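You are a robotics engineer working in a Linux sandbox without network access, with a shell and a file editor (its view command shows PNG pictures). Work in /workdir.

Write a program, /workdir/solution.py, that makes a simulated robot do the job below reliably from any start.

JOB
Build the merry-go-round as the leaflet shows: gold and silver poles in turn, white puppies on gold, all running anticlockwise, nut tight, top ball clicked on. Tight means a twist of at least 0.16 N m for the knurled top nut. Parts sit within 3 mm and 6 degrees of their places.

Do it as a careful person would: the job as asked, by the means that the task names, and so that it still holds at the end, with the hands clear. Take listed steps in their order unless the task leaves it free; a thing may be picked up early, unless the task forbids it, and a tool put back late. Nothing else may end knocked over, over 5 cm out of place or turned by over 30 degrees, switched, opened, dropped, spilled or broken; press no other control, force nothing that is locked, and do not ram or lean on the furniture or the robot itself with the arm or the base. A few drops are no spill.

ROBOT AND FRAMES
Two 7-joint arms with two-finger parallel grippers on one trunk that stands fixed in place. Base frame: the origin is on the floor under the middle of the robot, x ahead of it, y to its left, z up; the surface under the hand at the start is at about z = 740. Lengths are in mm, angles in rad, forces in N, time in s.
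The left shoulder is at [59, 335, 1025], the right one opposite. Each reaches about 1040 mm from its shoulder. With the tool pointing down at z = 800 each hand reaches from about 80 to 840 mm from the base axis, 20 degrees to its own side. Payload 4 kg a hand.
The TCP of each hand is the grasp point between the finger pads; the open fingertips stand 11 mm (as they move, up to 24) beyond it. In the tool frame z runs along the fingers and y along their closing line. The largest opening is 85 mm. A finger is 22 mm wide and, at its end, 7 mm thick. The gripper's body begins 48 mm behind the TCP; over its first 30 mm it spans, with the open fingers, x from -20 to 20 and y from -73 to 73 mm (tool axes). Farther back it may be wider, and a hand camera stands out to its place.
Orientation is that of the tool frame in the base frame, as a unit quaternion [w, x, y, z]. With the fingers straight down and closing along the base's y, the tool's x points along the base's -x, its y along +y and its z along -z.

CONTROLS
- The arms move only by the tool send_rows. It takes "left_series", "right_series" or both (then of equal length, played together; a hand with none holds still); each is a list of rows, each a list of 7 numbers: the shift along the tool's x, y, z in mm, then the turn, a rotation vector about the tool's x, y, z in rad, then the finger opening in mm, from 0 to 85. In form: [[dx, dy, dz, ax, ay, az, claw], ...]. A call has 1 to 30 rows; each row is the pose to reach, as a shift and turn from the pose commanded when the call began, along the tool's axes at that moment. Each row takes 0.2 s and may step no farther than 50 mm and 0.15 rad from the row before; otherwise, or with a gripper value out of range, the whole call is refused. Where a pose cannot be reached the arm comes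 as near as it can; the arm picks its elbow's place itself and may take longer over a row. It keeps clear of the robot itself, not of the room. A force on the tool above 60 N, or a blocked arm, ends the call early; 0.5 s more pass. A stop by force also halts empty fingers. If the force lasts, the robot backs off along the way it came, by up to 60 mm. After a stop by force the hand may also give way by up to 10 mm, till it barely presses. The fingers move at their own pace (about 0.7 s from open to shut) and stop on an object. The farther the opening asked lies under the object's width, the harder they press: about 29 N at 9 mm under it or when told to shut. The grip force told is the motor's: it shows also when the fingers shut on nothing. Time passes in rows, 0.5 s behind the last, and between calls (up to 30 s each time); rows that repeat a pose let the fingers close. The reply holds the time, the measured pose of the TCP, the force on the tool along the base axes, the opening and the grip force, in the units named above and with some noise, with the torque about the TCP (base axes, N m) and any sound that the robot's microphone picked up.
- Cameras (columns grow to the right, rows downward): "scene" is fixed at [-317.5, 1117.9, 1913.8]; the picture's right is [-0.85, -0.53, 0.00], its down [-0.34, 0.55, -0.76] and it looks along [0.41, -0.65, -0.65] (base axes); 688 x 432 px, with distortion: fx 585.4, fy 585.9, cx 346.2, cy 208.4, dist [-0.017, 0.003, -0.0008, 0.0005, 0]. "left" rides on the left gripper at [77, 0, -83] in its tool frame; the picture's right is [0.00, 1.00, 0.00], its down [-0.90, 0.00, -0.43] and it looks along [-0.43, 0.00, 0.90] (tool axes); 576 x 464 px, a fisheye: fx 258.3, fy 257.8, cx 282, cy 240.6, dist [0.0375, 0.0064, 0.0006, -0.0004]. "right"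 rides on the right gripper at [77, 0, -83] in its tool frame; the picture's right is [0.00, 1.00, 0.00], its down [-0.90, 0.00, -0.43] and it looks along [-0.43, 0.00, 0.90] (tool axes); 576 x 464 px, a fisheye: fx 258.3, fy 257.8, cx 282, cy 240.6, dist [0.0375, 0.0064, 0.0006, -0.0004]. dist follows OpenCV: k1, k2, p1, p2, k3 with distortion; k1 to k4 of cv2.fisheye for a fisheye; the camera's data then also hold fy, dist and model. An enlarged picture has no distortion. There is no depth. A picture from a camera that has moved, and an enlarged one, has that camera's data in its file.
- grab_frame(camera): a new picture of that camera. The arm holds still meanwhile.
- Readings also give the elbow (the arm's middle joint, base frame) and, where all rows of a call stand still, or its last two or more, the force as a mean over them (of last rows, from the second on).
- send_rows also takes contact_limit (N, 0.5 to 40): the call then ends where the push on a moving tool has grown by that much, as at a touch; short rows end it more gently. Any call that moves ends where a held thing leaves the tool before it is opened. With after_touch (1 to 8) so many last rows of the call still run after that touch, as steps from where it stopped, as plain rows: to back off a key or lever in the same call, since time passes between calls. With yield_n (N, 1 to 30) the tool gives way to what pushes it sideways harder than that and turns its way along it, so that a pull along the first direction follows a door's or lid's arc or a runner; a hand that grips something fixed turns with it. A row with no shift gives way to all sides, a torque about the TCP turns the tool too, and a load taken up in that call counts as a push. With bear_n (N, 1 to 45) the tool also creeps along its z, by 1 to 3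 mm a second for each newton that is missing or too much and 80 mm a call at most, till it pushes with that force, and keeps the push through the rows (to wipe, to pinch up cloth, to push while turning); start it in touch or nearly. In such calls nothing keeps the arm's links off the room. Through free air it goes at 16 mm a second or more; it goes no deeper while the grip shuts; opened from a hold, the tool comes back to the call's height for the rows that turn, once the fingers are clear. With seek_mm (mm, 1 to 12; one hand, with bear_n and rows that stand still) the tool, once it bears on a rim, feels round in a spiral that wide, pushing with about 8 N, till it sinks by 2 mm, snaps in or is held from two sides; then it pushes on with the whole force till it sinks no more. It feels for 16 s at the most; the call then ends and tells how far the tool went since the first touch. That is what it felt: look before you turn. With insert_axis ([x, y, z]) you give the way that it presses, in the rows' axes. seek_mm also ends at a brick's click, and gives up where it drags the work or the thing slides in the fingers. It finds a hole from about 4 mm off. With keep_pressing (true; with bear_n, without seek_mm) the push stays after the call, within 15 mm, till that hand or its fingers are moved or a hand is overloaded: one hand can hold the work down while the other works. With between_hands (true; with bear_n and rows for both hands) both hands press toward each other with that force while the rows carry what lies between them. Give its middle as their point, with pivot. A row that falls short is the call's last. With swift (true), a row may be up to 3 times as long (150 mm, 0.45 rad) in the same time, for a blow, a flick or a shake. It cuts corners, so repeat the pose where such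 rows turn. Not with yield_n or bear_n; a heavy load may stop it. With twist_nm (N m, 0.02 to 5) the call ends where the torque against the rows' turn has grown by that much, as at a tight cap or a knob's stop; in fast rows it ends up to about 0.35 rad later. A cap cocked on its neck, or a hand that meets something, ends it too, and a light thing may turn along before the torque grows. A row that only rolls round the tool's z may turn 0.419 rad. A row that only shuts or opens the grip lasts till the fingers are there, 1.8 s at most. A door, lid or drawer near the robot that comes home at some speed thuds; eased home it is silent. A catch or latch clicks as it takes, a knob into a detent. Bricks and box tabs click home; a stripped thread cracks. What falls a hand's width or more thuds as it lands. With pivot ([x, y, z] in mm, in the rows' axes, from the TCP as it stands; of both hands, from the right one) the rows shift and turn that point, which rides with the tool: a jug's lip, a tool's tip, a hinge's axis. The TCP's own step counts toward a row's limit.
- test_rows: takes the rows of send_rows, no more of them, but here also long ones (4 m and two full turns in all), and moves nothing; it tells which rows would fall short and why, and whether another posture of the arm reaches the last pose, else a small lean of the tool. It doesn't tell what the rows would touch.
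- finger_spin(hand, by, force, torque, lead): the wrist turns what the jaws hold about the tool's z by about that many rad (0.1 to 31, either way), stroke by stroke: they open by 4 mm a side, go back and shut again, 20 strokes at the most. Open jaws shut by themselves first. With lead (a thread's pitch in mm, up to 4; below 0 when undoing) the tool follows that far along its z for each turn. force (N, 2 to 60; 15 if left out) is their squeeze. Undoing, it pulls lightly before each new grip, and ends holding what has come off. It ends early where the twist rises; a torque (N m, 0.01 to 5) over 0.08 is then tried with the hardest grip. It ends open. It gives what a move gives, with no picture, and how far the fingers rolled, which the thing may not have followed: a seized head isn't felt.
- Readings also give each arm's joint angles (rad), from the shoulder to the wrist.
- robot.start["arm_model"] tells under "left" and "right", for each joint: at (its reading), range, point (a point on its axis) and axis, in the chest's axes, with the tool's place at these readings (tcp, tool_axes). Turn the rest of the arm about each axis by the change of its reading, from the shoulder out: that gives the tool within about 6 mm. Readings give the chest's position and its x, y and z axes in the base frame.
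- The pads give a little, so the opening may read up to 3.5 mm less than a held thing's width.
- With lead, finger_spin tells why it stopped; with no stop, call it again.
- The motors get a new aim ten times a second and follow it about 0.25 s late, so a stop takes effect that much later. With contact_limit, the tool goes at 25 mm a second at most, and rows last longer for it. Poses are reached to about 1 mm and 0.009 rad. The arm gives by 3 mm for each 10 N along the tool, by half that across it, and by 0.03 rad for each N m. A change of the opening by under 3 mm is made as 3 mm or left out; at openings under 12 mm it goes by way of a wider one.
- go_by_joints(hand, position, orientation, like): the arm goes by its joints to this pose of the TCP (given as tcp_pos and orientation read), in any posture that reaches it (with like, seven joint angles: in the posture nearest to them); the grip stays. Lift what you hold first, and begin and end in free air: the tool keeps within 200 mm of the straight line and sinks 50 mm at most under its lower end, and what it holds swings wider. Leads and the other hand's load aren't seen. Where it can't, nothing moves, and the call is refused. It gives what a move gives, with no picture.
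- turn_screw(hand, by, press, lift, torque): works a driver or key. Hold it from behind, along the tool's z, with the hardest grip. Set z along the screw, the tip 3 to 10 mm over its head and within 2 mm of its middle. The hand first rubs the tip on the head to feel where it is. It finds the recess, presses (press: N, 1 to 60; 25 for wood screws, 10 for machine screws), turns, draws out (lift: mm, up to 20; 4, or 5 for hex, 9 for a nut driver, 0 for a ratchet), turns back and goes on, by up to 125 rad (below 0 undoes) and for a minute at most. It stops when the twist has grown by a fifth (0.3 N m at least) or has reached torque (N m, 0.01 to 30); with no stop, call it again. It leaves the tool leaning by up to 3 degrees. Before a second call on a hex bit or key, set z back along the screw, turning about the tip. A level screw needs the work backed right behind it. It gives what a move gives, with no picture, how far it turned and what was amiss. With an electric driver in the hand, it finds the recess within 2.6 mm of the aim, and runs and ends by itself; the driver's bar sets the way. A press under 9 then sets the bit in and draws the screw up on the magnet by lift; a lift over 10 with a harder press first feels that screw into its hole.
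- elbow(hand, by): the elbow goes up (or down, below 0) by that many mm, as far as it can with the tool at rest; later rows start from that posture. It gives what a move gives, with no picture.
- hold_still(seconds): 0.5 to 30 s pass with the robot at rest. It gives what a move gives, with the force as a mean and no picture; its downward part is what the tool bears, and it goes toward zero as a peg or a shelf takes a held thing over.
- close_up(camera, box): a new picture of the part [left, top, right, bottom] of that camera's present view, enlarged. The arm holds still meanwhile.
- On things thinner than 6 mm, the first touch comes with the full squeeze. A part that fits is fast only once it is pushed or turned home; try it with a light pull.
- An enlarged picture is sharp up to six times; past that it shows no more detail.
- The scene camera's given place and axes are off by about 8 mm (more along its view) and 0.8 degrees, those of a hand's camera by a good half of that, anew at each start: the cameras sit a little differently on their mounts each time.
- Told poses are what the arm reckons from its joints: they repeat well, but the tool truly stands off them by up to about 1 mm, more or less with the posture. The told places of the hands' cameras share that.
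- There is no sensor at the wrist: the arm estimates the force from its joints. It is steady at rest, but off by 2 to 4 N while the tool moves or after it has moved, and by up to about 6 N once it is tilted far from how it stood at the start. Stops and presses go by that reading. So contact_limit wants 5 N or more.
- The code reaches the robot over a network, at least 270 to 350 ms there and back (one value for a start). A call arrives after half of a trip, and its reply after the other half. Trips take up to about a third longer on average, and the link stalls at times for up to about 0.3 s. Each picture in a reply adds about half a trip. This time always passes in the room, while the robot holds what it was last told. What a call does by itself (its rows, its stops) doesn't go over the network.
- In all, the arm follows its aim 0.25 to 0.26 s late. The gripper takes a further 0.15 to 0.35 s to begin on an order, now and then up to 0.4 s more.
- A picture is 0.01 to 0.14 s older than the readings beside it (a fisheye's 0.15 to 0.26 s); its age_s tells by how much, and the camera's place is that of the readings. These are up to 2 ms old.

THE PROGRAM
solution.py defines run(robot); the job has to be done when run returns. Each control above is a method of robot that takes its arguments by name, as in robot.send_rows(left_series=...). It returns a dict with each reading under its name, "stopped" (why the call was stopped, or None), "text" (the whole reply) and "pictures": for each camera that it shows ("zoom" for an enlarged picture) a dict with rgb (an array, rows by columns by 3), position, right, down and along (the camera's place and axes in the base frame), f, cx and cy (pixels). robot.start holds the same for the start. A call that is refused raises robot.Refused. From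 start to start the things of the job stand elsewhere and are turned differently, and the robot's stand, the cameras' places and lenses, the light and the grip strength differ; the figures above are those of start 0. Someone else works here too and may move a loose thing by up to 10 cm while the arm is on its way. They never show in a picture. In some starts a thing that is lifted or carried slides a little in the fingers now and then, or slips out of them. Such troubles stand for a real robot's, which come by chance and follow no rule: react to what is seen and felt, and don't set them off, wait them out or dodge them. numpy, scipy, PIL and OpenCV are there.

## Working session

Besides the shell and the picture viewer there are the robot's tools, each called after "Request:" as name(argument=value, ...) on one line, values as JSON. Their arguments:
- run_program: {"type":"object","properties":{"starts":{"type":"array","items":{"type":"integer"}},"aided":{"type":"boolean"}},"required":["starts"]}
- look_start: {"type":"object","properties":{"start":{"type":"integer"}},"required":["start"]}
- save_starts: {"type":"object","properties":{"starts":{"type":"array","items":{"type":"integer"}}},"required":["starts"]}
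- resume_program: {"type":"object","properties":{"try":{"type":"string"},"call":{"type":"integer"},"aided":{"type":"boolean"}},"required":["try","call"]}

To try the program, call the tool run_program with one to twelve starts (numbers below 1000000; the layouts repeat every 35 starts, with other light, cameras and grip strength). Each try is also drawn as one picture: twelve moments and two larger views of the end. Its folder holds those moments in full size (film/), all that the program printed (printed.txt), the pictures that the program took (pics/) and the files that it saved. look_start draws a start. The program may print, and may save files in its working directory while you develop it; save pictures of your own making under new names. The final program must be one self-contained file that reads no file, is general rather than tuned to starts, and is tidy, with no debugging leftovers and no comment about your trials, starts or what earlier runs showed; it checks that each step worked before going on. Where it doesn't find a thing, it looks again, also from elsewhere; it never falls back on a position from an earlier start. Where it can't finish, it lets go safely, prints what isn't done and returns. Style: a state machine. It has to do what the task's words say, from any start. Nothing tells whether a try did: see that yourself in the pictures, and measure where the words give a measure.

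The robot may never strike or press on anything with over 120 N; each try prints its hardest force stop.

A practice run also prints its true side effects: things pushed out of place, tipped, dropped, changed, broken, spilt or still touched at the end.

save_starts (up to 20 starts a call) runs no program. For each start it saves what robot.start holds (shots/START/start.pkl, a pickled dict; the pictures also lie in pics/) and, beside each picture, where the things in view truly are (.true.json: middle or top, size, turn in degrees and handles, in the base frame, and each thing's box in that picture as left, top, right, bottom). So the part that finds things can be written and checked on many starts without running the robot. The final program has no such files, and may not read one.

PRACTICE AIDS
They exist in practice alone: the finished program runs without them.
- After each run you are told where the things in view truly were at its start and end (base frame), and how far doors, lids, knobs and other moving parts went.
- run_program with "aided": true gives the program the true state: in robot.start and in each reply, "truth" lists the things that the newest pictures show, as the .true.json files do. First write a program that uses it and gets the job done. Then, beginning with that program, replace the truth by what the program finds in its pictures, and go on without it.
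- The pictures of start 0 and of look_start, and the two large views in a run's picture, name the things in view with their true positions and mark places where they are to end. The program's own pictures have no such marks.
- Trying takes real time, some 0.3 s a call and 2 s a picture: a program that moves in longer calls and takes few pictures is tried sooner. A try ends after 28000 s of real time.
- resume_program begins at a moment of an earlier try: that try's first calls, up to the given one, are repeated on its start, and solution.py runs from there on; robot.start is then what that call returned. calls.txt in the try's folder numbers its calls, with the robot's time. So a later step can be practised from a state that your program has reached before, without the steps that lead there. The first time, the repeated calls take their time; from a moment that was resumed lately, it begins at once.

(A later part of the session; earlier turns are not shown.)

```bash
cd /workdir/dev/src; sed -n 1,320p 70_job.py
```

```text
# ---------------------------------------------------------------- the job

Step = namedtuple('Step', 'state part carrier seat entry', defaults=[0.0])
PATIENCE, PITCH = 9, 1.25
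FEELERS = [0 * X] + [radius * flat(angle) for radius, count in ((2.4, 6), (4.6, 12)) for angle in np.arange(count) * 2 * np.pi / count]
TWISTS = [(16, 0.25)] * 3 + [(4, 0.25)] + [(6, 0.19)] * 2
LOOKOUTS = [(np.pi, 0.35, [(520, 390), (520, 130), (270, 130), (270, 390)]),
            (2.2, 0.2, [(560, 270), (420, 520), (400, 270), (420, 0), (220, 260)]),
            (4.1, 0.2, [(540, 450), (540, 60), (330, -30), (330, 230), (260, 480)])]


class Job:
    """The state machine. Each state is a method that returns the next state.

    survey -> calibrate -> take_stock -> next_step, which starts one of these until it comes to finish:
        choose -> aim -> inspect -> grasp -> insert -> release -> check -> done   (to build a part in)
        review <-> straighten, then done                                          (before the canopy)
        screw -> check -> done                                                    (the nut)
        click -> check -> done                                                    (the ball)
    A state that gets stuck leads to recover -> search, and in the end to give_up.
    """

    def __init__(self, robot):
        self.robot, self.scene = robot, Scene()
        self.scene.hands = self.hands = [Hand(robot, side, self.scene) for side in ('left', 'right')]
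        self.leaflet, self.pole_tray, self.puppy_tray, self.base, self.turntable, self.canopy = self.large = [
            Thing(kind) for kind in (LEAFLET, POLE_TRAY, PUPPY_TRAY, BASE, TURNTABLE, CANOPY)]
        ring, drum, spacer, ball, nut, bead = self.small = [Thing(kind) for kind in (RING, DRUM, SPACER, BALL, NUT, BEAD)]
        self.poles = [Thing(kind) for kind in (GOLD_POLE, SILVER_POLE) * 3]
        self.puppies = [Thing(kind) for kind in (WHITE_PUPPY, BROWN_PUPPY) * 3]
        self.scene.things = self.large + self.small + self.poles + self.puppies

        def on_rod(part, height, state=self.choose):
            return Step(state, part, self.base, pose(height * Z), ROD_TOP - height)

        poles = [Step(self.choose, pole, self.turntable, socket, 14) for pole, socket in zip(self.poles, SOCKETS)]
        puppies = [Step(self.choose, puppy, pole, pose((collar - 7) * Z, turn(Z, np.pi / 2)), POLE_TOP - collar)
                   for puppy, pole, collar in zip(self.puppies, self.poles, (46, 26) * 3)]
        self.steps = [on_rod(ring, 24), on_rod(self.turntable, 33), on_rod(drum, 60), on_rod(spacer, 104),
                      *poles, *puppies[::2], *puppies[1::2], on_rod(self.turntable, 33, self.review),
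                      on_rod(self.canopy, 128), on_rod(bead, 176), on_rod(nut, 201), on_rod(nut, 192.5, self.screw),
                      on_rod(ball, 206.5), on_rod(ball, 205, self.click)]
        self.hand, self.uncalibrated, self.views, self.crooked = self.hands[0], list(self.hands), [], []
        self.pick = self.place = self.origin = self.leaning = None
        self.setbacks = self.passes = self.rounds = 0

    @property
    def step(self):
        return self.steps[0]

    @property
    def part(self):
        return self.step.part

    @property
    def seat(self):
        return self.step.carrier.T @ self.step.seat if self.step.carrier else self.step.seat

    @property
    def demand(self):
        """The quality that a fit must have; it is eased as long as a step keeps failing."""
        return max(FAIR, GOOD - 0.04 * self.setbacks)

    def run(self):
        state = self.survey
        while state:
            state = self.enter(state)

    def enter(self, state):
        try:
            return state()
        except (Stuck, self.robot.Refused) as trouble:
            print(f'{state.__name__}: {trouble}')
            if state in (self.give_up, self.finish):
                return None
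            self.setbacks += 1
            return self.recover if self.setbacks < PATIENCE else self.give_up

    # -- helpers

    def park(self, hand):
        """Takes a hand to its own side; with a load it stays low."""
        if hand.arm.side * hand.T[1, 3] < 380 or (hand.T[2, 3] < 980 and not hand.load):
            x, levels, R = (450, range(850, 1050, 30), hand.T[:3, :3]) if hand.load else (300, [1085], tool_axes(0))
            for z in levels:
                poses = [pose([x, hand.arm.side * 460, z], turn(Z, yaw) @ R) for yaw in np.arange(24) * np.pi / 12]
                postures = [hand.arm.posture([T], hand.angles) for T in poses]
                best = poses[np.argmin([np.abs(angles - hand.angles).max() + 0.3 * effort for angles, effort in postures])]
                if hand.room(best) > SWING_ROOM:
                    break
            hand.travel(best)

    def nearest_hand(self, thing):
        return max(self.hands, key=lambda hand: hand.arm.side * thing.T[1, 3])

    def use(self, hand):
        """Makes this the working hand, with the other one out of its way."""
        self.park(self.hands[hand is self.hands[0]])
        self.hand = hand

    def look_round(self):
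        """Pictures of the table from high above, taken by the empty hands, each time from other places."""
        yaw, tilt, places = LOOKOUTS[self.rounds % len(LOOKOUTS)]
        self.rounds, self.views = self.rounds + 1, []
        free = [hand for hand in self.hands if not hand.load]
        for hand in free:
            self.use(hand)
            for x, y in places + [(480, -90), (300, -110)] * (len(free) == 1):
                T = pose([x, hand.arm.side * y, 1085], tool_axes(yaw, tilt))
                if np.isfinite(hand.arm.posture([T])[1]) and hand.room(T) > SWING_ROOM:
                    hand.travel(T)
                    self.views.append(hand.survey())

    def two_views(self, shape, T, focus, radius, tool, but):
        """Close pictures from two sides, taken with the tool turned as it will work if that can be."""
        hand = self.hand
        yaw = heading(tool[:3, 1]) - np.pi / 2
        swings = np.roll([0, 0.8, -0.8, 1.6, -1.6, 2.4, -2.4, np.pi], -(self.setbacks // 2))
        others = [turn(Z, swing) @ tool[:3, :3] if hand.load else tool_axes(yaw + swing, tilt) for swing in swings for tilt in (0, -0.4)]
        for R in [tool[:3, :3]] * (self.setbacks < 2) + others:
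            poses = plan_views(hand, shape, T, focus, radius, R, but)
            if poses:
                views = []
                for at in poses:
                    hand.travel(at, [tool] if np.isfinite(hand.arm.posture([at, tool])[1]) else [])
                    views.append(hand.look(carry(T, focus), radius))
                return views
        raise Stuck('there is no clear view')

    def views_of(self, part, tool):
        return self.two_views(part.shape, part.T, part.shape.middle, part.shape.radius + 10, tool, [part])

    @staticmethod
    def missed(thing):
        thing.misses.append(thing.middle)
        return Stuck(f'the {thing.kind.name} is not where it was')

    # -- getting to know the table

    def survey(self):
        for hand in self.hands:
            hand.glide(raised(hand.T, 1085), settle=0)
        self.look_round()
        self.scene.table = table_outline(self.views)
        for thing in self.large:
            level = TABLE if thing in self.large[:4] else None
            side = {self.pole_tray: -1, self.puppy_tray: 1}.get(thing, 0)
            found = [T for likeness, T in sightings(self.views, thing, self.scene, [thing], level) if likeness > 0.1 and side * T[1, 3] >= 0]
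            if found:
                thing.put(found[0])
        for thing in self.large:
            if thing.T is None:
                raise Stuck(f'the {thing.kind.name} is not to be seen')
        return self.calibrate

    def calibrate(self):
        """Finds how a camera truly sits on its hand, from pictures of the base from all round."""
        hand, base = self.uncalibrated[-1], self.base
        self.use(hand)
        point, poses = base.middle, []
        sights = itertools.cycle([(0.3, 300, -0.35, -0.1), (-0.25, 330, 0.35, -0.5), (0.0, 390, 0, 0.1), (0.45, 310, 0.3, 0.0)])
        for yaw in np.arange(8) * np.pi / 4 + 0.3 * self.setbacks:
            for tilt, *sight in itertools.islice(sights, 4):
                T = viewpoint(point, tool_axes(yaw, tilt), *sight)
                angles, effort = hand.arm.posture([T])
                if effort < 2.5 and T[2, 3] > 900 and hand.room(T) > 29:
                    poses.append((angles[6], T))
                    break
        views = []
        for _, T in sorted(poses, key=lambda entry: entry[0]):
            hand.travel(T)
            views.append(hand.look(point, base.shape.radius + 16))
        T, quality = calibrate(views, base.shape, pose([*point[:2], TABLE]), self.scene.solids([base]))
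        if quality < self.demand - 0.05:
            hand.lens = LENS
            raise Stuck(f'the {hand.side} camera could not be calibrated')
        base.put(T)
        self.uncalibrated.pop()
        return self.calibrate if self.uncalibrated else self.take_stock

    def take_stock(self):
        for thing in self.large:
            near = best_views(self.views, thing.middle, 5)
            thing.put(fit(near, thing.shape, thing.T, [5, 5, 2, 0.002, 0.002, 0.05], self.scene.solids([thing]), 8).T)
        for tray, holders, parts in ((self.pole_tray, POLE_HOLDERS, self.poles), (self.puppy_tray, CRADLES, self.puppies)):
            for part, holder in zip(parts, holders):
                part.put(tray.T @ holder, tray)
        self.sort_by_colour()
        find(self.views, self.small, self.scene)
        self.setbacks = 0
        return self.next_step

    def sort_by_colour(self):
        """Tells gold from silver and white from brown among the parts that wait on their trays."""
        for tray, parts in ((self.pole_tray, self.poles), (self.puppy_tray, self.puppies)):
            waiting = [part for part in parts[::2] + parts[1::2] if part.carrier is tray]
            seen = [(best_views(self.views, part.middle, 3), part.T) for part in waiting]
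            if all(views for views, _ in seen):
                seen.sort(key=lambda entry: -scan(entry[0], parts[0].shape, [entry[1]], 3, 1, self.scene.solids(parts))[0])
                for part, (_, T) in zip(waiting, seen):
                    part.shift_to(T)

    # -- building a part in

    def next_step(self):
        if self.steps and not self.step.carrier:
            self.steps.pop(0)
        return self.step.state if self.steps else self.finish

    def plan(self, hands, step):
        def placing(hand, style, grip):
            seat = step.carrier.T @ step.seat if step.carrier else step.seat
            place = plan_place(hand, step.part, style.width, grip, seat, step.entry)
            return place.cost if place else np.inf
        return plan_pick(hands, step.part, step.part.kind.grips, placing)

    def asides(self, part, rests):
        """Steps that set a part down at free places of the table in some of these rest poses."""
        for place in itertools.islice(self.scene.spare_places([part]), 5):
            for k in thin_out(len(rests), 5):
                yield Step(self.choose, part, None, shifted(rests[k], place - [*carry(rests[k], part.shape.middle)[:2], 0]))

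    def removal(self, part):
        """A step that takes a part, as it lies, to where it has room; or None."""
        nearest = max(rest[2, :3] @ part.T[2, :3] for rest in part.kind.rests)
        rests = [rest for rest in part.kind.rests if rest[2, :3] @ part.T[2, :3] > nearest - 0.01]
        return next((aside for aside in self.asides(part, rests) if self.plan(self.hands, aside)), None)

    def detour(self):
        """A step that helps a part on that cannot go straight to its seat; or None.

        The part is set down so that it can be taken anew, or a neighbour that hems it in is taken away.
        """
        part = self.part
        if not plan_pick(self.hands, part, part.kind.grips):
            neighbours = [other for other in self.small if other is not part and other.T is not None and other.carrier is not self.base
                          and np.linalg.norm(other.middle - part.middle) < 80]
            for other in neighbours:
                with other.supposed(None):
                    helps = plan_pick(self.hands, part, part.kind.grips)
                if helps and (aside := self.removal(other)):
                    return aside
            return None
        for aside in self.asides(part, [rest for rest in part.kind.rests if (rest[2, 2] > 0.9) != (part in self.poles)]):
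            with part.supposed(aside.seat):
                onward = self.plan(self.hands, self.step)
            if onward and self.plan(self.hands, aside):
                return aside
        return self.removal(part)

    def choose(self):
        if self.part.T is None:
            raise Stuck(f'the {self.part.kind.name} is not to be seen')
        self.passes += 1
        if self.passes > 2 * PATIENCE:
            return self.give_up
        self.pick = self.plan(self.hands, self.step)
        aside = None if self.pick else self.detour()
        if aside:
            self.steps.insert(0, aside)
            self.pick = self.plan(self.hands, aside)
        return self.aim if self.pick else self.inspect

    def aim(self):
        """Measures where the part is to go."""
        self.use(self.pick.hand)
        hand, step, carrier = self.hand, self.step, self.step.carrier
        grip = hand.grip if hand.load else self.pick.grip
        place = plan_place(hand, self.part, self.pick.style.width, grip, self.seat, step.entry)
        tool = shifted(place.seat @ inverse(grip), Z * (step.entry + HOVER)) if place else hand.T
        if carrier is self.base:
            self.measure_rod(self.two_views(ROD_TIP, carrier.T, (ROD_TOP - 10) * Z, 26, tool, [carrier]))
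        elif carrier is self.turntable:
            self.measure_turntable(self.two_views(carrier.shape, carrier.T, step.seat[:3, 3] + 10 * Z, 35, tool, [carrier]))
        elif carrier:
            views = self.views_of(carrier, tool)
            self.measure_turntable(views)
            self.leaning, quality = self.on_turntable(views, carrier)
            if quality < self.demand:
                raise Stuck(f'the {carrier.kind.name} does not stand in its socket')
        return self.insert if hand.load else self.inspect

    def measure_rod(self, views):
        T, quality = located(views, ROD_TIP, [self.base.T], 5, [2, 2, 2, 0.001, 0.001, 0.001], self.scene.solids([self.base]))
        if quality < self.demand:
            raise self.missed(self.base)
        self.base.put(T)
        self.base.misses.clear()

    def measure_turntable(self, views):
        table = self.turntable
        T, quality = located(views, table.shape, [table.T @ skew for skew in skews(28, 2)], 2, [1.5, 1.5, 1.5, 0.01, 0.01, 0.05],
                             self.scene.solids([table]))
        if quality < self.demand - 0.1:
            raise self.missed(table)
        table.shift_to(T)
        table.misses.clear()

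    def on_turntable(self, views, part, rise=0.7):
        """The fit of a built-in pole or puppy, which may lean and turn within the play of the socket."""
        pole = part if part in self.poles else part.carrier
        offset = inverse(pole.T) @ part.T
        return located(views, part.shape, [T @ offset for T in leanings(pole.T)], 0, [0.4, 0.4, rise, 0.04, 0.04, 0.003 if part is pole else 0.06],
                       self.scene.solids([part]), pivot=carry(inverse(offset), 5 * Z))

    def inspect(self):
        """Measures where the part lies; this may also show a grip where none was found before."""
        part = self.part
        self.use(self.pick.hand if self.pick else self.nearest_hand(part))
        T, quality = measured(self.views_of(part, self.pick.tool if self.pick else pose(part.middle, tool_axes(0))), part, self.scene)
        if quality < self.demand:
            raise self.missed(part)
        part.shift_to(T)
        part.misses.clear()
        if self.step.carrier and self.is_seated(T):
            return self.done
        self.pick = self.pick and self.plan([self.hand], self.step)
        return self.grasp if self.pick else self.next_step

    def grasp(self):
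```

```bash
cd /workdir/dev/src; sed -n 321,620p 70_job.py; cat ../harness.py
```

```text
        hand, part, (_, style, flip, _, tool, opening, _) = self.hand, self.part, self.pick
        hand.claw = opening
        hand.travel(shifted(tool, Z * approach_height(part)), [tool])
        view = hand.look(part.middle, min(part.shape.radius + 8, 70))
        if fit([view], part.shape, part.T, [0.3, 0.3, 0.3, 0.002, 0.002, 0.005], self.scene.solids([part]), 1.2).quality < self.demand - 0.05:
            raise Stuck(f'the {part.kind.name} does not lie as it was measured')
        self.descend(tool)
        hand.set_claw(0)
        if not -4.5 < hand.width - style.width < 2.5:
            raise Stuck(f'the fingers closed to {hand.width} mm on the {part.kind.name}')
        error = inverse(hand.T) @ tool
        hand.grip = pose(error[:3, 3] * [1, 0, 1], turn(Y, rotvec(error[:3, :3])[1])) @ inverse(tool) @ part.T @ flip
        hand.load, hand.held_width = part, hand.width
        self.origin = part.T, part.carrier
        part.put(None)
        hand.rise(40, 10)
        return self.insert

    def descend(self, tool):
        if self.hand.glide(shifted(tool, 4 * Z), 12, 0, contact_limit=8) or self.hand.glide(tool, 2, 2, contact_limit=8):
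            raise Stuck('the fingers met something')

    def check_grip(self):
        """Measures how the part lies in the fingers, and gives the picture that shows it."""
        hand, part, style = self.hand, self.part, self.pick.style
        middle = part.shape.middle if part.shape.radius < 60 else style.point
        view = hand.look(carry(hand.T @ hand.grip, middle) - 6 * Z, min(part.shape.radius + 10, 60))
        view.screens = [(gripper(round(hand.width - 1.5)), view.tool)]
        T, quality = in_fingers(view, part.shape, hand.grip, style.point, self.scene.solids())
        if quality < 0.35:
            raise Stuck(f'the {part.kind.name} is not seen in the fingers')
        hand.grip = inverse(view.tool) @ T
        view.screens = hand.bodies(view.tool)
        return view

    def tool_at(self, height):
        """The tool pose that holds the part at this height over its seat."""
        return shifted(self.place.seat @ inverse(self.hand.grip), height * Z)

    def lower(self, goal, step, limit):
        """Lowers the tool to the goal, or till it is blocked; tells how far above the goal it is then."""
        hand = self.hand
        while True:
            before = hand.T[2, 3]
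            if not hand.glide(goal, step, 2, contact_limit=limit) or before - hand.T[2, 3] < 1.5:
                return hand.T[2, 3] - goal[2, 3]

    def engage(self, aside):
        """Brings peg and hole together, which is expected so far beside the seat; where they butt, it feels round."""
        hand, entry = self.hand, self.step.entry
        depth = min(6, entry - 0.7)
        for offset in FEELERS[:19 if self.setbacks else 7]:
            hand.glide(shifted(self.tool_at(entry + 2.5), aside + offset), 3, 0)
            short = self.lower(shifted(self.tool_at(entry - depth), aside + offset), 1.5, 6)
            if short < 2.5:
                hand.grip = inverse(hand.T) @ shifted(hand.T @ hand.grip, -offset)
                if aside.any():
                    hand.glide(self.tool_at(entry - 7), 1)
                return
            hand.glide(shifted(hand.T, 5 * Z), 3, 0)
            if short > depth + 2:
                break
        raise Stuck(f'the {self.part.kind.name} does not go on')

    def insert(self):
        hand, (_, part, carrier, _, entry) = self.hand, self.step
        self.place = plan_place(hand, part, self.pick.style.width, hand.grip, self.seat, entry)
        if not self.place:
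            return self.set_down
        aside = np.zeros(3)
        if carrier:
            target, T = ROD_TIP if carrier is self.base else carrier.shape, self.leaning if carrier in self.poles else carrier.T
            aside[:2] = (carry(T, POLE_TOP * Z) - carry(carrier.T, POLE_TOP * Z))[:2]
        hand.travel(shifted(self.tool_at(entry + HOVER), aside), [self.tool_at(0)])
        view = self.check_grip()
        if carrier and 0 < fit([view], target, T, [1, 1, 1, 0.005, 0.005, 0.01], self.scene.solids([carrier])).quality < 0.35:
            raise self.missed(carrier)
        if not hand.reaches([self.tool_at(entry), self.tool_at(0)]):
            raise Stuck('the arm cannot go down to the seat')
        if carrier:
            self.engage(aside)
        else:
            hand.glide(self.tool_at(4), 3, 0, contact_limit=8)
        if self.lower(self.tool_at(1.8 if carrier and carrier is not self.base else 0.3), 6 if carrier else 1.5, 9) > (7 if entry > 20 else 3.5):
            raise Stuck(f'the {part.kind.name} sticks')
        return self.release

    def release(self):
        hand, step = self.hand, self.step
        hand.unload()
        hand.set_claw(self.place.opening)
        step.part.put(self.place.seat, step.carrier)
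        hand.glide(shifted(hand.T, Z * max(step.entry + HOVER, 35)), 20)
        return self.check if step.carrier else self.next_step

    def is_seated(self, T):
        """Whether the part is in its seat when it has this pose."""
        kind, seat = self.part.kind, self.seat
        off = carry(T, kind.shape.middle) - carry(seat, kind.shape.middle)
        errors = [inverse(seat @ spin) @ T @ flip for spin in kind.seatings for flip in kind.flips]
        return (np.linalg.norm(off[:2]) < 7 and abs(off[2]) < 3.5
                and any(error[2, 2] > np.cos(0.14) and error[0, 0] > np.cos(0.3) for error in errors))

    def sits(self, views):
        """Whether the pictures show the part in its seat."""
        part = self.part
        if part.carrier is self.base:
            T, quality = located(views, part.shape, [part.T], 0, [0.6, 0.6, 5, 0.01, 0.01, 0.05], self.scene.solids([part]))
        else:
            T, quality = self.on_turntable(views, part, 5)
        return quality > self.demand - 0.1 and self.is_seated(T)

    def check(self):
        hand, part = self.hand, self.part
        if not (self.sits([hand.look(part.middle, part.shape.radius + 8)]) or self.sits(self.views_of(part, hand.T))):
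            if self.step.state == self.choose:
                part.put(part.T)
            raise Stuck(f'the {part.kind.name} is not in its place')
        return self.done

    def done(self):
        part = self.part
        part.put(max((self.seat @ spin for spin in part.kind.seatings), key=lambda T: T[:3, 0] @ part.T[:3, 0]), self.step.carrier)
        self.steps.pop(0)
        self.setbacks = self.passes = 0
        return self.next_step

    # -- setting right and fastening what is built in

    def review(self):
        """Before the canopy covers them, looks for poles and puppies that stand askew within their play."""
        table, self.crooked = self.turntable, []
        self.passes += 1
        self.use(self.nearest_hand(table))
        above = pose(table.middle + 100 * Z, tool_axes(np.pi + 1.2 * (self.passes - 1)))
        views = self.two_views(table.shape, table.T, 60 * Z, 95, above, self.scene.riders(self.base))
        self.measure_turntable(views)
        for part in self.poles + self.puppies:
            T, quality = self.on_turntable(views, part)
            if quality < self.demand - 0.1:
                raise Stuck(f'a {part.kind.name} is not seen in its place')
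            if part in self.poles and angle_between(T[:3, 2], Z) > 0.03:
                self.crooked.append((part, T, POLE_TIP_GRIPS))
            elif part in self.puppies and abs(wrap(heading(T[:3, 0]) - heading(part.T[:3, 0]))) > 0.055:
                self.crooked.append((part, T, PUPPY_GRIPS))
        return self.straighten if self.crooked and self.passes <= 5 else self.done

    def straighten(self):
        """Takes a part as it stands, moves it to where it should stand and lets go."""
        part, T, grips = self.crooked.pop()
        pick = plan_pick(self.hands, part, grips)
        if pick:
            self.use(pick.hand)
            hand, tool = self.hand, between(pick.tool, T @ inverse(part.T) @ pick.tool, 0.7)
            hand.claw = pick.opening
            hand.travel(shifted(tool, Z * approach_height(part)), [tool])
            self.descend(tool)
            hand.set_claw(0)
            hand.glide(pick.tool, 1)
            hand.set_claw(pick.opening)
            hand.rise(40, 15)
        return self.straighten if self.crooked else self.review

    def come_to(self, grips, shut=False):
        """Measures the part that sits on the top of the rod and brings the fingers to it."""
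        part = self.part
        pick = plan_pick(self.hands, part, grips)
        if not pick:
            raise Stuck(f'the {part.kind.name} is out of reach')
        self.use(pick.hand)
        views = self.views_of(part, pick.tool)
        T, quality = best_of(located(views, part.shape, [shifted(part.T, -sunk * Z)], 4, [2, 2, 3, 0.01, 0.01, 0.001],
                                     self.scene.solids([part])) for sunk in (0, 4, 8))
        if quality < self.demand:
            raise self.missed(self.base)
        shift = carry(T, part.shape.middle) - part.middle
        self.base.put(shifted(self.base.T, shift * [1, 1, 0]))
        part.shift_to(shifted(part.T, shift * Z))
        tool, self.hand.claw = shifted(pick.tool, shift), 0 if shut else pick.opening
        self.hand.travel(shifted(tool, 25 * Z), [tool])
        self.descend(tool)

    def screw(self):
        """Turns the nut till the twist rises well over what counts as tight."""
        self.come_to(NUT.grips[:1])
        hand = self.hand
        for by, torque in TWISTS:
            stopped = hand.read(self.robot.finger_spin(hand=hand.side, by=by, lead=PITCH, torque=torque))['stopped']
            if stopped:
                break
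        hand.claw = hand.width
        hand.rise(35, 20)
        if 'torque asked' not in (stopped or ''):
            raise Stuck(f'the nut is not tight: {stopped}')
        self.part.put(self.seat, self.base)
        return self.check

    def click(self):
        """Presses on the ball with the shut fingertips, ever harder, till it snaps in."""
        if not any(hand.snapped for hand in self.hands):
            self.come_to(PRESS_ON_BALL, shut=True)
            hand = self.hand
            rest, top = hand.force[2], hand.T[2, 3]
            while not hand.snapped and hand.force[2] - rest < 48 and top - hand.T[2, 3] < 14:
                hand.send([hand.row(shifted(hand.T, -1.5 * Z))] * 2)
            missed = top - hand.T[2, 3] >= 14
            hand.rise(50, 10)
            if missed:
                raise Stuck('the fingers missed the ball')
        self.part.put(self.seat, self.base)
        return self.check

    def finish(self):
        for hand in self.hands:
            self.park(hand)

    # -- trouble

    def recover(self):
        hand, part = self.hand, self.part
        if not hand.load and hand.claw == 0:
            hand.open_by(8)
        if hand.room(hand.T) < 9:
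            hand.rise(20, 10)
        if self.uncalibrated:
            return self.survey
        if hand.load:
            return self.aim if self.setbacks % 2 and not (self.base.misses or self.turntable.misses) else self.search
        if hand.lost:
            hand.lost = False
            for T, carrier in (self.origin, (self.seat, None)):
                if np.linalg.norm((part.middle - carry(T, part.shape.middle))[:2]) < 12:
                    part.put(T, carrier)
                    return self.next_step
            part.put(resting(part.shape, UPRIGHT, part.middle, self.scene.floors(part.middle, 0))[0])
            return self.search
        amiss = part.T is None or any(thing.misses for thing in self.scene.things)
        return self.search if amiss or self.setbacks % 2 == 0 else self.next_step

    def search(self):
        """Looks over the table for whatever is no longer where it was."""
        scene = self.scene
        self.look_round()
        self.find_base()
        loose = [thing for thing in scene.things if not thing.rides_on(self.base) and thing is not self.hand.load]
        for thing in self.large:
            if thing in loose and (thing.misses or presence(self.views, thing, scene) < 0.25):
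                find(self.views, [thing], scene, TABLE if thing in self.large[:3] else None)
        muddled = any(len(thing.misses) > 1 for thing in self.small)
        find(self.views, [thing for thing in loose if thing not in self.large and (
            thing.misses or (muddled and thing in self.small) or presence(self.views, thing, scene) < 0.25)], scene)
        self.sort_by_colour()
        return self.aim if self.pick and self.pick.hand.load else self.next_step

    def find_base(self):
        """Finds the base by the topmost wide part that it carries."""
        face = [thing for thing in (self.base, self.turntable, self.canopy) if thing.rides_on(self.base)][-1]
        base, before, carrier = self.base.T, face.T, face.carrier
        if self.base.misses or face.misses or presence(self.views, face, self.scene) < 0.25:
            find(self.views, [face], self.scene, before[2, 3])
            after = face.T
            swing = wrap(heading(after[:3, 0]) - heading(before[:3, 0]), np.pi / 3) * (face is self.turntable)
            face.put(before, carrier)
            self.base.put(pose([*after[:2, 3], base[2, 3]], turn(Z, swing) @ base[:3, :3]))

    def set_down(self):
        """Puts a part that cannot be built in as it is held on a free place of the table."""
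        hand, part = self.hand, self.part
        held = hand.T @ hand.grip
        rest = max(part.kind.rests, key=lambda rest: rest[2, :3] @ held[2, :3] + 0.01 * np.trace(rest[:3, :3].T @ held[:3, :3]))
        for aside in self.asides(part, [rest]):
            if plan_place(hand, part, self.pick.style.width, hand.grip, aside.seat, 0.0):
                self.steps[:not self.step.carrier] = [aside]
                return self.insert
        raise Stuck(f'there is no room for the {part.kind.name}')

    def give_up(self):
        print('Not done:', ', '.join(f'{step.part.kind.name} ({step.state.__name__})' for step in self.steps if step.carrier))
        for hand in self.hands:
            if hand.load:
                hand.glide(shifted(hand.T, Z * (TABLE - hand.T[2, 3])), 6, 0, contact_limit=7)
                hand.unload()
                hand.open_by(10)
                hand.rise(60, 15)
        return self.finish


def run(robot):
    Job(robot).run()
"""development wrapper: logs fits and states, saves overlays, checkpoints"""
import sys,time,pickle,os,copy,traceback; sys.path.insert(0,'/workdir/dev')
import numpy as np, cv2
def instrument(P,robot,pictures=True):
    S=dict(n=0,calls=0,t=0,state='',t0=time.time(),truth=None); log=open('log.txt','w'); os.makedirs('fits',exist_ok=True)
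    def say(*a): print(*a,file=log,flush=True)
    P.say=say
    def pr(*a): print(*a); say('  !!',*a)
    P.print=pr
    class R:
        Refused=robot.Refused; start=robot.start
        def __getattr__(s,name):
            f=getattr(robot,name)
            def g(**kw):
                try: r=f(**kw)
                except robot.Refused as e:
                    say('   REFUSED',name,e,{k:np.round(v,3).tolist() if k!='hand' else v for k,v in kw.items() if 'series' not in k},'from',S.get('q',{}).get(kw.get('hand'))); raise
                S['calls']+=1; S['t']=r.get('t',S['t'])
                if 'left_width' in r: S['q']={h:(r[h+'_joint angles'],r[h+'_tcp_pos']) for h in('left','right')}
                if r.get('truth'):
                    S['truth']=r['truth']; th=r['truth']['things'] if isinstance(r['truth'],dict) else r['truth']; K=S.setdefault('known',{})
                    for t in th: K[t['name']]=t
                    K['poles']=[t for t in th if 'pole' in t['name']]
                extra=[k for k in r if 'sound' in k or 'heard' in k]
                if r.get('stopped') or extra or name in('finger_spin',) or (name=='test_rows' and 'short' in r['text']):
                    say(f"   call {S['calls']+S.get('base',0)} {name} stopped={r.get('stopped')}",{k:r[k] for k in extra+['fingers rolled','strokes'] if k in r},r['text'][-300:] if name=='test_rows' else '',
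                        *[f"{h}: F={r[h+'_contact_force']} w={r[h+'_width']} p={r[h+'_tcp_pos']}" for h in('left','right') if h+'_width' in r and (h+'_series' in kw or kw.get('hand')==h)])
                return r
            return g
    def draw(v,shape,T,solids):
        im=v.picture['rgb'][...,::-1].copy(); pts=v.contour(shape,T,solids,260)[0]
        for u in P.pixels(v.picture,v.local(P.carry(T,pts))): cv2.circle(im,tuple(np.round(u*8).astype(int).tolist()),7,(255,0,255),-1,cv2.LINE_AA,3)
        return im
    names={id(k.shape):k.name for k in vars(P).values() if isinstance(k,P.Kind)}; names[id(P.ROD_TIP)]='rod tip'
    def true_off(shape,T):
        th=S['truth'] or []; th=th['things'] if isinstance(th,dict) else th; pts=P.carry(T,shape.skin[:,0]); m=(pts.min(0)+pts.max(0))/2
        key=names.get(id(shape),'?').split()[-1].replace('spacer','column')
        c=[np.array(t['centre'])-m for t in th if key in t['name']]
        return ' true-%s'%np.round(min(c,key=np.linalg.norm),1) if c else ''
    def report(tag,views,shape,T,r,solids,axes=np.eye(3),piv=None):
        piv=shape.middle if piv is None else piv; S['n']+=1
        say(f"   {tag}#{S['n']} q={r.quality:.2f} at {P.carry(r.T,piv).round(1)} d={((P.carry(r.T,piv)-P.carry(T,piv))@axes).round(1)} rot={np.degrees(P.rotvec(r.T[:3,:3]@T[:3,:3].T)@axes).round(1)} lean={np.degrees(P.angle_between(r.T[:3,2],P.Z)):.1f}"+true_off(shape,r.T))
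        if pictures: cv2.imwrite(f"fits/{S['n']:03d}_{S['state']}.jpg",np.hstack([cv2.resize(draw(v,shape,r.T,solids),(576,576)) for v in views]))
        pickle.dump(dict(views=[dict(pic=v.picture,tool=v.tool,lens=v.hand.lens,green=v.hand.green,width=v.hand.width) for v in views],T=T,found=r.T,state=S['state'],part=S.get('part'),tag=tag,shape=names.get(id(shape)),solids=[(names.get(id(a)),b) for a,b in solids],truth=S['truth']),open(f"fits/{S['n']:03d}.pkl",'wb'))
    fit0=P.fit
    def fit(views,shape,T,doubt,solids,*a,**k):
        r=fit0(views,shape,T,doubt,solids,*a,**k)
        if S['state'] not in('survey','take_stock','calibrate','search') and views[0].picture['f']>300 and not S.get('quiet'):
            report('fit',views,shape,T,r,solids,piv=a[2] if len(a)>2 else k.get('pivot'))
        return r
    P.fit=fit
    def quietly(name,after):
        f0=getattr(P,name)
        def f(*a,**k):
            S['quiet']=S.get('quiet',0)+1
            try: r=f0(*a,**k)
            finally: S['quiet']-=1
            after(r,*a,**k); return r
        setattr(P,name,f)
    quietly('located',lambda r,views,shape,starts,reach,doubt,solids,**k: report('loc',views,shape,starts[0],r,solids,piv=k.get('pivot')))
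    quietly('in_fingers',lambda r,view,shape,grip,pivot,solids: report('held',[view],shape,view.tool@grip,r,solids,piv=pivot))
    quietly('measured',lambda r,views,thing,scene: report('meas',views,thing.shape,thing.T,r,scene.solids(scene.riders(thing))))
    cal0=P.calibrate
    def cal(views,shape,T,solids):
        S['cal']=S.get('cal',0)+1
        pickle.dump(dict(views=[dict(pic=v.picture,tool=v.tool,lens=v.hand.lens,green=v.hand.green,width=v.hand.width) for v in views],T=T,shape=names.get(id(shape)),side=views[0].hand.side,solids=[(names.get(id(a)),b) for a,b in solids],truth=S['truth']),open(f"fits/cal{S['cal']}.pkl",'wb'))
        r=cal0(views,shape,T,solids); e=P.inverse(P.LENS)@views[0].hand.lens
        say('   calibrate',len(views),'q',round(r.quality,2),r.T[:3,3].round(1),e[:3,3].round(2),np.degrees(P.rotvec(e[:3,:3])).round(2))
        if pictures: cv2.imwrite(f"fits/cal{S['cal']}.jpg",np.hstack([cv2.resize(draw(v,shape,r.T,solids),(288,288)) for v in views]))
        return r
    P.calibrate=cal
    def leans(job):
        T=S.get('known',{}); tt=T.get('teal turntable')
        if not tt or not job.turntable.carrier: return
        out=[]
        for t in T.get('poles',[]):
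            c=np.array(t['centre'][:2])-tt['centre'][:2]
            if abs(np.linalg.norm(c)-64)<9 and abs(t['centre'][2]-827)<4: out.append((t['name'][0],round(np.degrees(np.arctan2(c[1],c[0]))),t['tilt']))
        if out: say('   truth leans',out,'table',tt['yaw'],tt['tilt'])
    travel0=P.Hand.travel
    def travel(hand,goal,then=()):
        try: return travel0(hand,goal,then)
        except P.Stuck as e:
            if 'slipped' in str(e): raise
            f=f"stuck_{S['calls']+S.get('base',0)}.pkl"; say('   travel stuck',e,f)
            checkpoint(P,S['job'],S,f,dict(side=hand.side,goal=goal,then=then)); raise
    P.Hand.travel=travel
    enter0=P.Job.enter
    def enter(job,state):
        S['job']=job; S['state']=state.__name__; S['part']=job.part.kind.name if job.steps else None
        say(f"[{S['calls']+S.get('base',0)} t={S['t']:.0f} real={time.time()-S['t0']:.0f}] {state.__name__} {job.part.kind.name if job.steps else ''}")
        if state.__name__=='next_step':
            checkpoint(P,job,S); leans(job)
        if state.__name__=='search': checkpoint(P,job,S,f"pre_{S['calls']+S.get('base',0)}.pkl")
        if state.__name__=='grasp':
            p=job.pick; say('   pick',p.hand.side,'tilt',round(np.degrees(P.angle_between(p.tool[:3,2],-P.Z))),'yaw',round(np.degrees(P.wrap(P.heading(p.tool[:3,1])-np.pi/2))),'open',p.opening,'cost',round(p.cost,2))
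        before=[None if t.T is None else t.middle for t in job.scene.things]
        r=enter0(job,state)
        if state.__name__=='take_stock':
            say('   ',[(t.kind.name,None if t.T is None else t.middle.round().astype(int).tolist()) for t in job.large+job.small])
        if state.__name__=='search':
            say('    moved:',[(t.kind.name,None if b is None else b.round().astype(int).tolist(),None if t.T is None else t.middle.round().astype(int).tolist(),None if t.T is None else round(np.degrees(P.angle_between(t.T[:3,2],P.Z)))) for t,b in zip(job.scene.things,before) if (b is None)!=(t.T is None) or b is not None and not any(o is not None and u.kind is t.kind and np.linalg.norm(o-t.middle)<0.5 for u,o in zip(job.scene.things,before))])
        if state.__name__ in('take_stock','search'):
            pickle.dump(dict(log=[dict(hand=v.hand.side,tag='survey',pic=v.picture,tool=v.tool,opening=round(min(85,v.hand.width))) for v in job.views],truth=S['truth'],green={h.side:h.green for h in job.hands},lens={h.side:h.lens for h in job.hands}),open(f"views_{S['calls']+S.get('base',0)}.pkl",'wb'))
        return r
    P.Job.enter=enter
    return R(),S
def checkpoint(P,job,S,file=None,extra=None):
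    th=job.scene.things
    d=dict(things=[(None if t.carrier is None else th.index(t.carrier),t.offset) for t in th],left=sum(1 for s in job.steps if s.carrier),table=job.scene.table,
           hands=[dict(lens=h.lens,claw=h.claw,green=h.green,fisheye=h.fisheye,arm=h.arm.__dict__) for h in job.hands],model=job.robot.start.get('arm_model'))
    d['v2']=1; d['extra']=extra; d['now']=[dict(T=h.T,angles=h.angles,width=h.width,grip=h.grip,load=None if h.load is None else th.index(h.load)) for h in job.hands]
    d['chest']={k:job.robot.start[k] for k in('chest position','chest axes')}
    pickle.dump(d,open(file or f"ck_{S['calls']+S.get('base',0)}.pkl",'wb'))
def restore(P,robot,file):
    d=pickle.load(open(file,'rb')); st=dict(robot.start)
    if 'left_tcp_pos' not in st: st.update(robot.hold_still(seconds=0.5))
    st['arm_model']=d['model']; st['pictures']={s:h['fisheye'] for s,h in zip(('left','right'),d['hands'])}
    type(robot).start=st; job=P.Job(robot); th=job.scene.things
    for t,(c,o) in zip(th,d['things']): t.carrier=None if c is None else th[c]; t.offset=o
    job.steps=job.steps[len(job.steps)-d['left']-3*('v2' not in d):]; job.scene.table=d['table']
    for h,e in zip(job.hands,d['hands']): h.lens,h.claw,h.green=e['lens'],e['claw'],e['green']
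    job.uncalibrated=[]; job.rounds=1
    return job
def go(robot,resume=None,stop=None):
    import prog as P
    R,S=instrument(P,robot)
    if resume:
        job=restore(P,R,resume); state=job.next_step; S['base']=int(resume.split('_')[-1][:-4])
    else: job=P.Job(R); state=job.survey
    try:
        while state and not (stop and stop(job,state)): state=job.enter(state)
    except Exception: traceback.print_exc(file=sys.stdout)
    print('left',len(job.steps),'t',S['t'],'real',round(time.time()-S['t0']))
    job.S=S; return job

def offline(file):
    import prog as P
    d=pickle.load(open(file,'rb'))
    class R: start=dict(pickle.load(open('/workdir/shots/0/start.pkl','rb')),**d['chest'])
    job=restore(P,R(),file)
    for h,e in zip(job.hands,d['now']): h.T,h.angles,h.width,h.grip=e['T'],e['angles'],e['width'],e['grip']; h.load=None if e['load'] is None else job.scene.things[e['load']]
    return job,d['extra']
```

```bash
cd /workdir; cat dev/sl.py; cat dev/dv.py; cat dev/t24.py; grep -h "!!" runs/026_*/log.txt | sort | uniq -c | sort -rn | head -50
```

```text
"""short log: one line per step"""
import sys,re
for f in sys.argv[1:]:
    print('=====',f); line=''
    for l in open(f+'/log.txt'):
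        l=l.rstrip()
        m=re.match(r'\[(\d+) t=(\d+) real=(\d+)\] (\w+) ?(.*)',l)
        if m:
            if m[4] in('next_step','survey'): print(line); line=f'[{m[1]} {m[2]}s] {m[5]}:'
            elif m[4] in('recover','search','set_down','give_up','screw','click','review','straighten'): line+=f' <{m[4]}@{m[1]}>'
            continue
        m=re.match(r'\s+(\w+)#(\d+) q=([\d.]+) at \[.*?\] d=\[(.*?)\] rot=\[(.*?)\] lean=(\S*)',l)
        if m:
            d=[float(x) for x in m[4].split()]; n=sum(x*x for x in d)**.5
            line+=f' {m[1][0]}{m[2]}:{m[3][1:] if m[3][0]=="0" else "1"}'+(f'/{n:.1f}' if n>0.9 else ''); continue
        m=re.match(r'\s+pick (\w+) tilt (\S+) yaw (\S+) open (\S+)',l)
        if m: line+=f' ({m[1][0].upper()} t{m[2]} y{m[3]})'; continue
        m=re.match(r'\s+call (\d+) (\w+) stopped=(.*)',l)
        if m:
            t=m[3]; k='touch' if 'changed by as much' in t else 'LOST' if 'left the tool' in t else t[:150]
            z=re.search(r'p=\[.*?, .*?, (.*?)\]',t); line+=f' {{{m[1]} {k} z{z[1] if z else ""}}}'; continue
        if 'REFUSED' in l: line+=' REF'; continue
        line+='\n    '+l.strip()[:420]+'\n   '
    print(line)
from prog import *
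import pickle,time,sys
class FakeHand:
    def __init__(s,side,green): s.side=side; s.green=green; s.lens=LENS; s.load=None
    def bodies(s,T): return [(gripper(s.opening),T)]
def load(f):
    d=pickle.load(open(f,'rb')); H={s:FakeHand(s,g) for s,g in d['green'].items()}; V=[]
    for e in d['log']:
        h=H[e['hand']]; h.T=e['tool']; h.opening=e['opening']; v=View(e['pic'],h); v.tag=e['tag']; V.append(v)
    return V,H,d
def plane(v,o,a,b,ra,rb,res,step=5,img=None):
    us=np.arange(ra[0],ra[1],res); ws=np.arange(rb[1],rb[0],-res)
    P=np.array(o,float)+us[None,:,None]*np.array(a,float)+ws[:,None,None]*np.array(b,float)
    im=v.sample(v.picture['rgb'] if img is None else img,P)[...,::-1].copy(); ov=im.copy()
    for u in range(int(np.ceil(ra[0]/step))*step,int(ra[1]),step):
        x=int(round((u-ra[0])/res)); cv2.line(ov,(x,0),(x,len(ws)),(255,0,0),1)
        if u%(2*step)==0: [cv2.putText(i,str(u),(x+2,12),0,0.4,(255,0,0),1) for i in (im,ov)]
    for w in range(int(np.ceil(rb[0]/step))*step,int(rb[1]),step):
        y=int(round((rb[1]-w)/res)); cv2.line(ov,(0,y),(len(us),y),(255,0,0),1)
        if w%(2*step)==0: [cv2.putText(i,str(w),(2,y-2),0,0.4,(255,0,0),1) for i in (im,ov)]
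    return cv2.addWeighted(im,0.7,ov,0.3,0)
def tile(ims,cols,out='/workdir/dev/m1.png',width=None):
    rows=[]
    for k in range(0,len(ims),cols):
        r=ims[k:k+cols]; h=max(i.shape[0] for i in r); rows.append(np.hstack([np.pad(i,((0,h-i.shape[0]),(0,3),(0,0))) for i in r]))
    w=max(r.shape[1] for r in rows); M=np.vstack([np.pad(r,((0,3),(0,w-r.shape[1]),(0,0))) for r in rows])
    if width: M=cv2.resize(M,None,fx=width/w,fy=width/w,interpolation=cv2.INTER_AREA)
    cv2.imwrite(out,M)
def draw(v,items,scale=1,solids=(),text=None):
    im=cv2.resize(v.picture['rgb'][...,::-1].copy(),None,fx=scale,fy=scale,interpolation=cv2.INTER_CUBIC)
    for shape,T in items:
        P=v.contour(shape,T,list(solids),400)[0]
        for u in pixels(v.picture,v.local(carry(T,P))): cv2.circle(im,tuple(np.round(((u+0.5)*scale-0.5)*8).astype(int).tolist()),6,(255,0,255),-1,cv2.LINE_AA,3)
    if text: cv2.putText(im,text,(5,22),0,0.7,(0,0,0),4); cv2.putText(im,text,(5,22),0,0.7,(0,255,255),2)
    return im
def classes(v):
    pal={RED:(0,0,255),TEAL:(255,200,0),GOLD:(0,230,255),WHITE:(255,255,255),BROWN:(0,60,140),WOOD:(120,160,200),GREEN:(0,90,0)}
    im=np.zeros(v.picture['rgb'].shape,np.float32)
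    for c in (GREEN,WOOD,BROWN,WHITE,TEAL,RED,GOLD): a=v.colours[c][...,None]; im=im*(1-a)+a*np.array(pal[c],np.float32)
    return im.astype(np.uint8)
def truth(d,n): return [np.array(t['centre']) for t in d['truth'] if n in t['name']]
def fitparams(name,make,x0,views,names,solids=(),Ls=(8,5,3,2,1.5,1,1),h=0.5):
    x=np.array(x0,float); hs=np.ones(len(x))*h
    def resid(x,M):
        sh,T=make(x); r=[]
        for v,Q,n,w,P0 in M:
            P,m,s=sh.contour(carry(inverse(T),v.eye),3000); P=carry(T,P); m=m@T[:3,:3].T
            D=np.linalg.norm(P0[:,None]-P[None],axis=2)+15*(1-n@m.T); j=D.argmin(1)
            r.append(((Q-P[j])*m[j]).sum(1))
        return np.concatenate(r)
    for Lr in Ls:
        sh,T=make(x); M=[]
        for v in views:
            P,n,_=v.contour(sh,T,list(solids),200)
            if len(P)<15: continue
            P=carry(T,P); n=n@T[:3,:3].T; d,w=v.edges(P,n,Lr); M.append((v,P+d[:,None]*n,n,w,P))
        w0=np.concatenate([m[3] for m in M]); r=resid(x,M)
        J=np.stack([np.clip((resid(x-e*hs,M)-resid(x+e*hs,M))/(2*h),-8,8) for e in np.eye(len(x))],1); dx=np.zeros(len(x))
        for it in range(6):
            w=w0/(1+((r-J@dx)/(0.3+Lr/2*0.7**it))**2); dx=np.linalg.solve(J.T@(J*w[:,None])+0.1*np.eye(len(x)),J.T@(w*r))
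        x+=dx
    print(name,dict(zip(names.split(),x.round(1).tolist())),'res',np.median(abs(r)).round(2))
    return x
def cal_truth(views,items):
    hand=views[0].hand
    for scale in narrowing(8,0.7):
        rows,gaps,ws=[],[],[]
        for v in views:
            for shape,T in items:
                P,n,_=v.contour(shape,T,[],200)
                if len(P)<40: continue
                P=carry(T,P); n=n@T[:3,:3].T; g,w=v.edges(P,n,scale); C=(v.tool@hand.lens)[:3,:3]
                rows.append(np.c_[-n@C,-np.cross(P-v.eye,n)@C]); gaps.append(g); ws.append(w)
        x=robust_step(np.vstack(rows),np.concatenate(gaps),np.concatenate(ws),2*scale,np.array([.01]*3+[100]*3),0)
        hand.lens=hand.lens@pose(x[:3],turn(x[3:],1))
    e=inverse(LENS)@hand.lens; return e[:3,3].round(1),np.degrees(rotvec(e[:3,:3])).round(2)
def cal_all(V,H,d):
    b=truth(d,'base')[0]; t=truth(d,'turntable')[0]; r=truth(d,'ring')[0]
    items=[(lathe([(0,6),(92,6),(92,15.6),(85,15.6),(85,24),(4,24),(4,214),(0,214)],spacing=3),pose([b[0],b[1],740])),
      (lathe([(4.45,0),(86,0),(86,6),(15,6),(15,27),(4.45,27)],spacing=3),pose([t[0],t[1],758])),(tube(4.45,18,0,9),pose([r[0],r[1],758]))]
    return [cal_truth([v for v in V if v.hand.side==s],items) for s in H]
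def loadfit(f):
    d=pickle.load(open(f,'rb')); V=[]
    for e in d['views']:
        h=FakeHand('x',e['green']); h.lens=e['lens']; h.T=e['tool']; h.opening=round(min(85,e['width'])); V.append(View(e['pic'],h))
    return V,d
"""ball neck tests on saved fits"""
from dv import *
import glob,prog as P
np.set_printoptions(precision=1,suppress=True,linewidth=170)
SH={k.name:k.shape for k in vars(P).values() if isinstance(k,Kind)}; SH['rod tip']=ROD_TIP
def solids(d): return [(SH[n],T) for n,T in d['solids']]
def fits(pattern,test):
    for f in sorted(glob.glob(pattern)):
        d=pickle.load(open(f,'rb'))
        if 'tag' in d and test(d): yield (f,*loadfit(f))
if __name__=='__main__':
    ims=[]
    for f,V,d in fits('/workdir/runs/026_*/fits/[12]*.pkl',lambda d:d['shape']=='top ball' and (d['tag'] in('meas','held') or d['state']=='check')):
        if 'start2/' in f and int(f[-7:-4])>160: continue
        t=time.time()
        if d['tag']=='held': V[0].screens=[(gripper(round(d['views'][0]['width']-1.5)),V[0].tool)]
        T,q=with_neck(V,d['found'],solids(d)); name=f.split('start')[1].replace('/fits/',':')[:-4]
        print(name,d['tag'],d['state'],f"q={q:.2f} lean={np.degrees(angle_between(T[:3,2],Z)):.0f} turn={np.degrees(angle_between(T[:3,2],d['found'][:3,2])):.0f}",carry(T,GLOBE),round(time.time()-t,1))
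        if q<0.9 or d['tag']!='meas' and angle_between(T[:3,2],d['found'][:3,2])>0.1: ims+=[cv2.resize(draw(v,[(BALL.shape,T)],1,solids(d),f'{name} {q:.2f}'),(290,290)) for v in V]
    tile(ims[:25],5)
     33   !! aim: the silver pole does not stand in its socket
      8   !! inspect: the spacer is not where it was
      8   !! click: the base is not where it was
      6   !! insert: the drum sticks
      5   !! review: a brown puppy is not seen in its place
      5   !! inspect: there is no clear view
      5   !! grasp: the top ball does not lie as it was measured
      5   !! aim: there is no clear view
      4   !! review: a white puppy is not seen in its place
      4   !! grasp: the fingers closed to 33.3 mm on the top ball
      3   !! grasp: the left arm has no free way
      3   !! aim: the base is not where it was
      2   !! grasp: the fingers closed to 32.3 mm on the top ball
      2   !! grasp: the fingers closed to 32.0 mm on the top ball
      2   !! check: the top ball is not in its place
      2   !! check: the silver pole is not in its place
      2   !! aim: the right arm has no free way
      2   !! Not done: top ball (choose), top ball (click)
      1   !! search: the left arm did not arrive: None
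      1   !! review: a gold pole is not seen in its place
      1   !! inspect: the white puppy is not where it was
      1   !! inspect: the top ball is not where it was
      1   !! inspect: the silver pole is not where it was
      1   !! inspect: the nut is not where it was
      1   !! inspect: the bearing ring is not where it was
      1   !! insert: the top ball does not go on
      1   !! insert: the spacer slipped out of the fingers
      1   !! insert: the right arm did not arrive: None
      1   !! insert: the left arm has no free way
      1   !! grasp: the silver pole slipped out of the fingers
      1   !! grasp: the silver pole does not lie as it was measured
      1   !! grasp: the nut slipped out of the fingers
      1   !! grasp: the nut does not lie as it was measured
      1   !! grasp: the gold pole slipped out of the fingers
      1   !! grasp: the fingers closed to 33.2 mm on the top ball
      1   !! grasp: the fingers closed to 32.6 mm on the top ball
      1   !! grasp: the drum slipped out of the fingers
      1   !! click: the fingers missed the ball
      1   !! aim: the turntable is not where it was
      1   !! aim: the gold pole does not stand in its socket
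      1   !! Not done: top ball (click)
      1   !! Not done: spacer (choose), gold pole (choose), silver pole (choose), gold pole (choose), silver pole (choose), gold pole (choose), silver pole (choose), white puppy (choose), white puppy (choose), white puppy (choose), brown puppy (choose), brown puppy (choose), brown puppy (choose), turntable (review), canopy (choose), bead (choose), nut (choose), nut (screw), top ball (choose), top ball (click)
      1   !! Not done: silver pole (choose), white puppy (choose), white puppy (choose), white puppy (choose), brown puppy (choose), brown puppy (choose), brown puppy (choose), turntable (review), canopy (choose), bead (choose), nut (choose), nut (screw), top ball (choose), top ball (click)
      1   !! Not done: silver pole (choose), gold pole (choose), silver pole (choose), white puppy (choose), white puppy (choose), white puppy (choose), brown puppy (choose), brown puppy (choose), brown puppy (choose), turntable (review), canopy (choose), bead (choose), nut (choose), nut (screw), top ball (choose), top ball (click)
```

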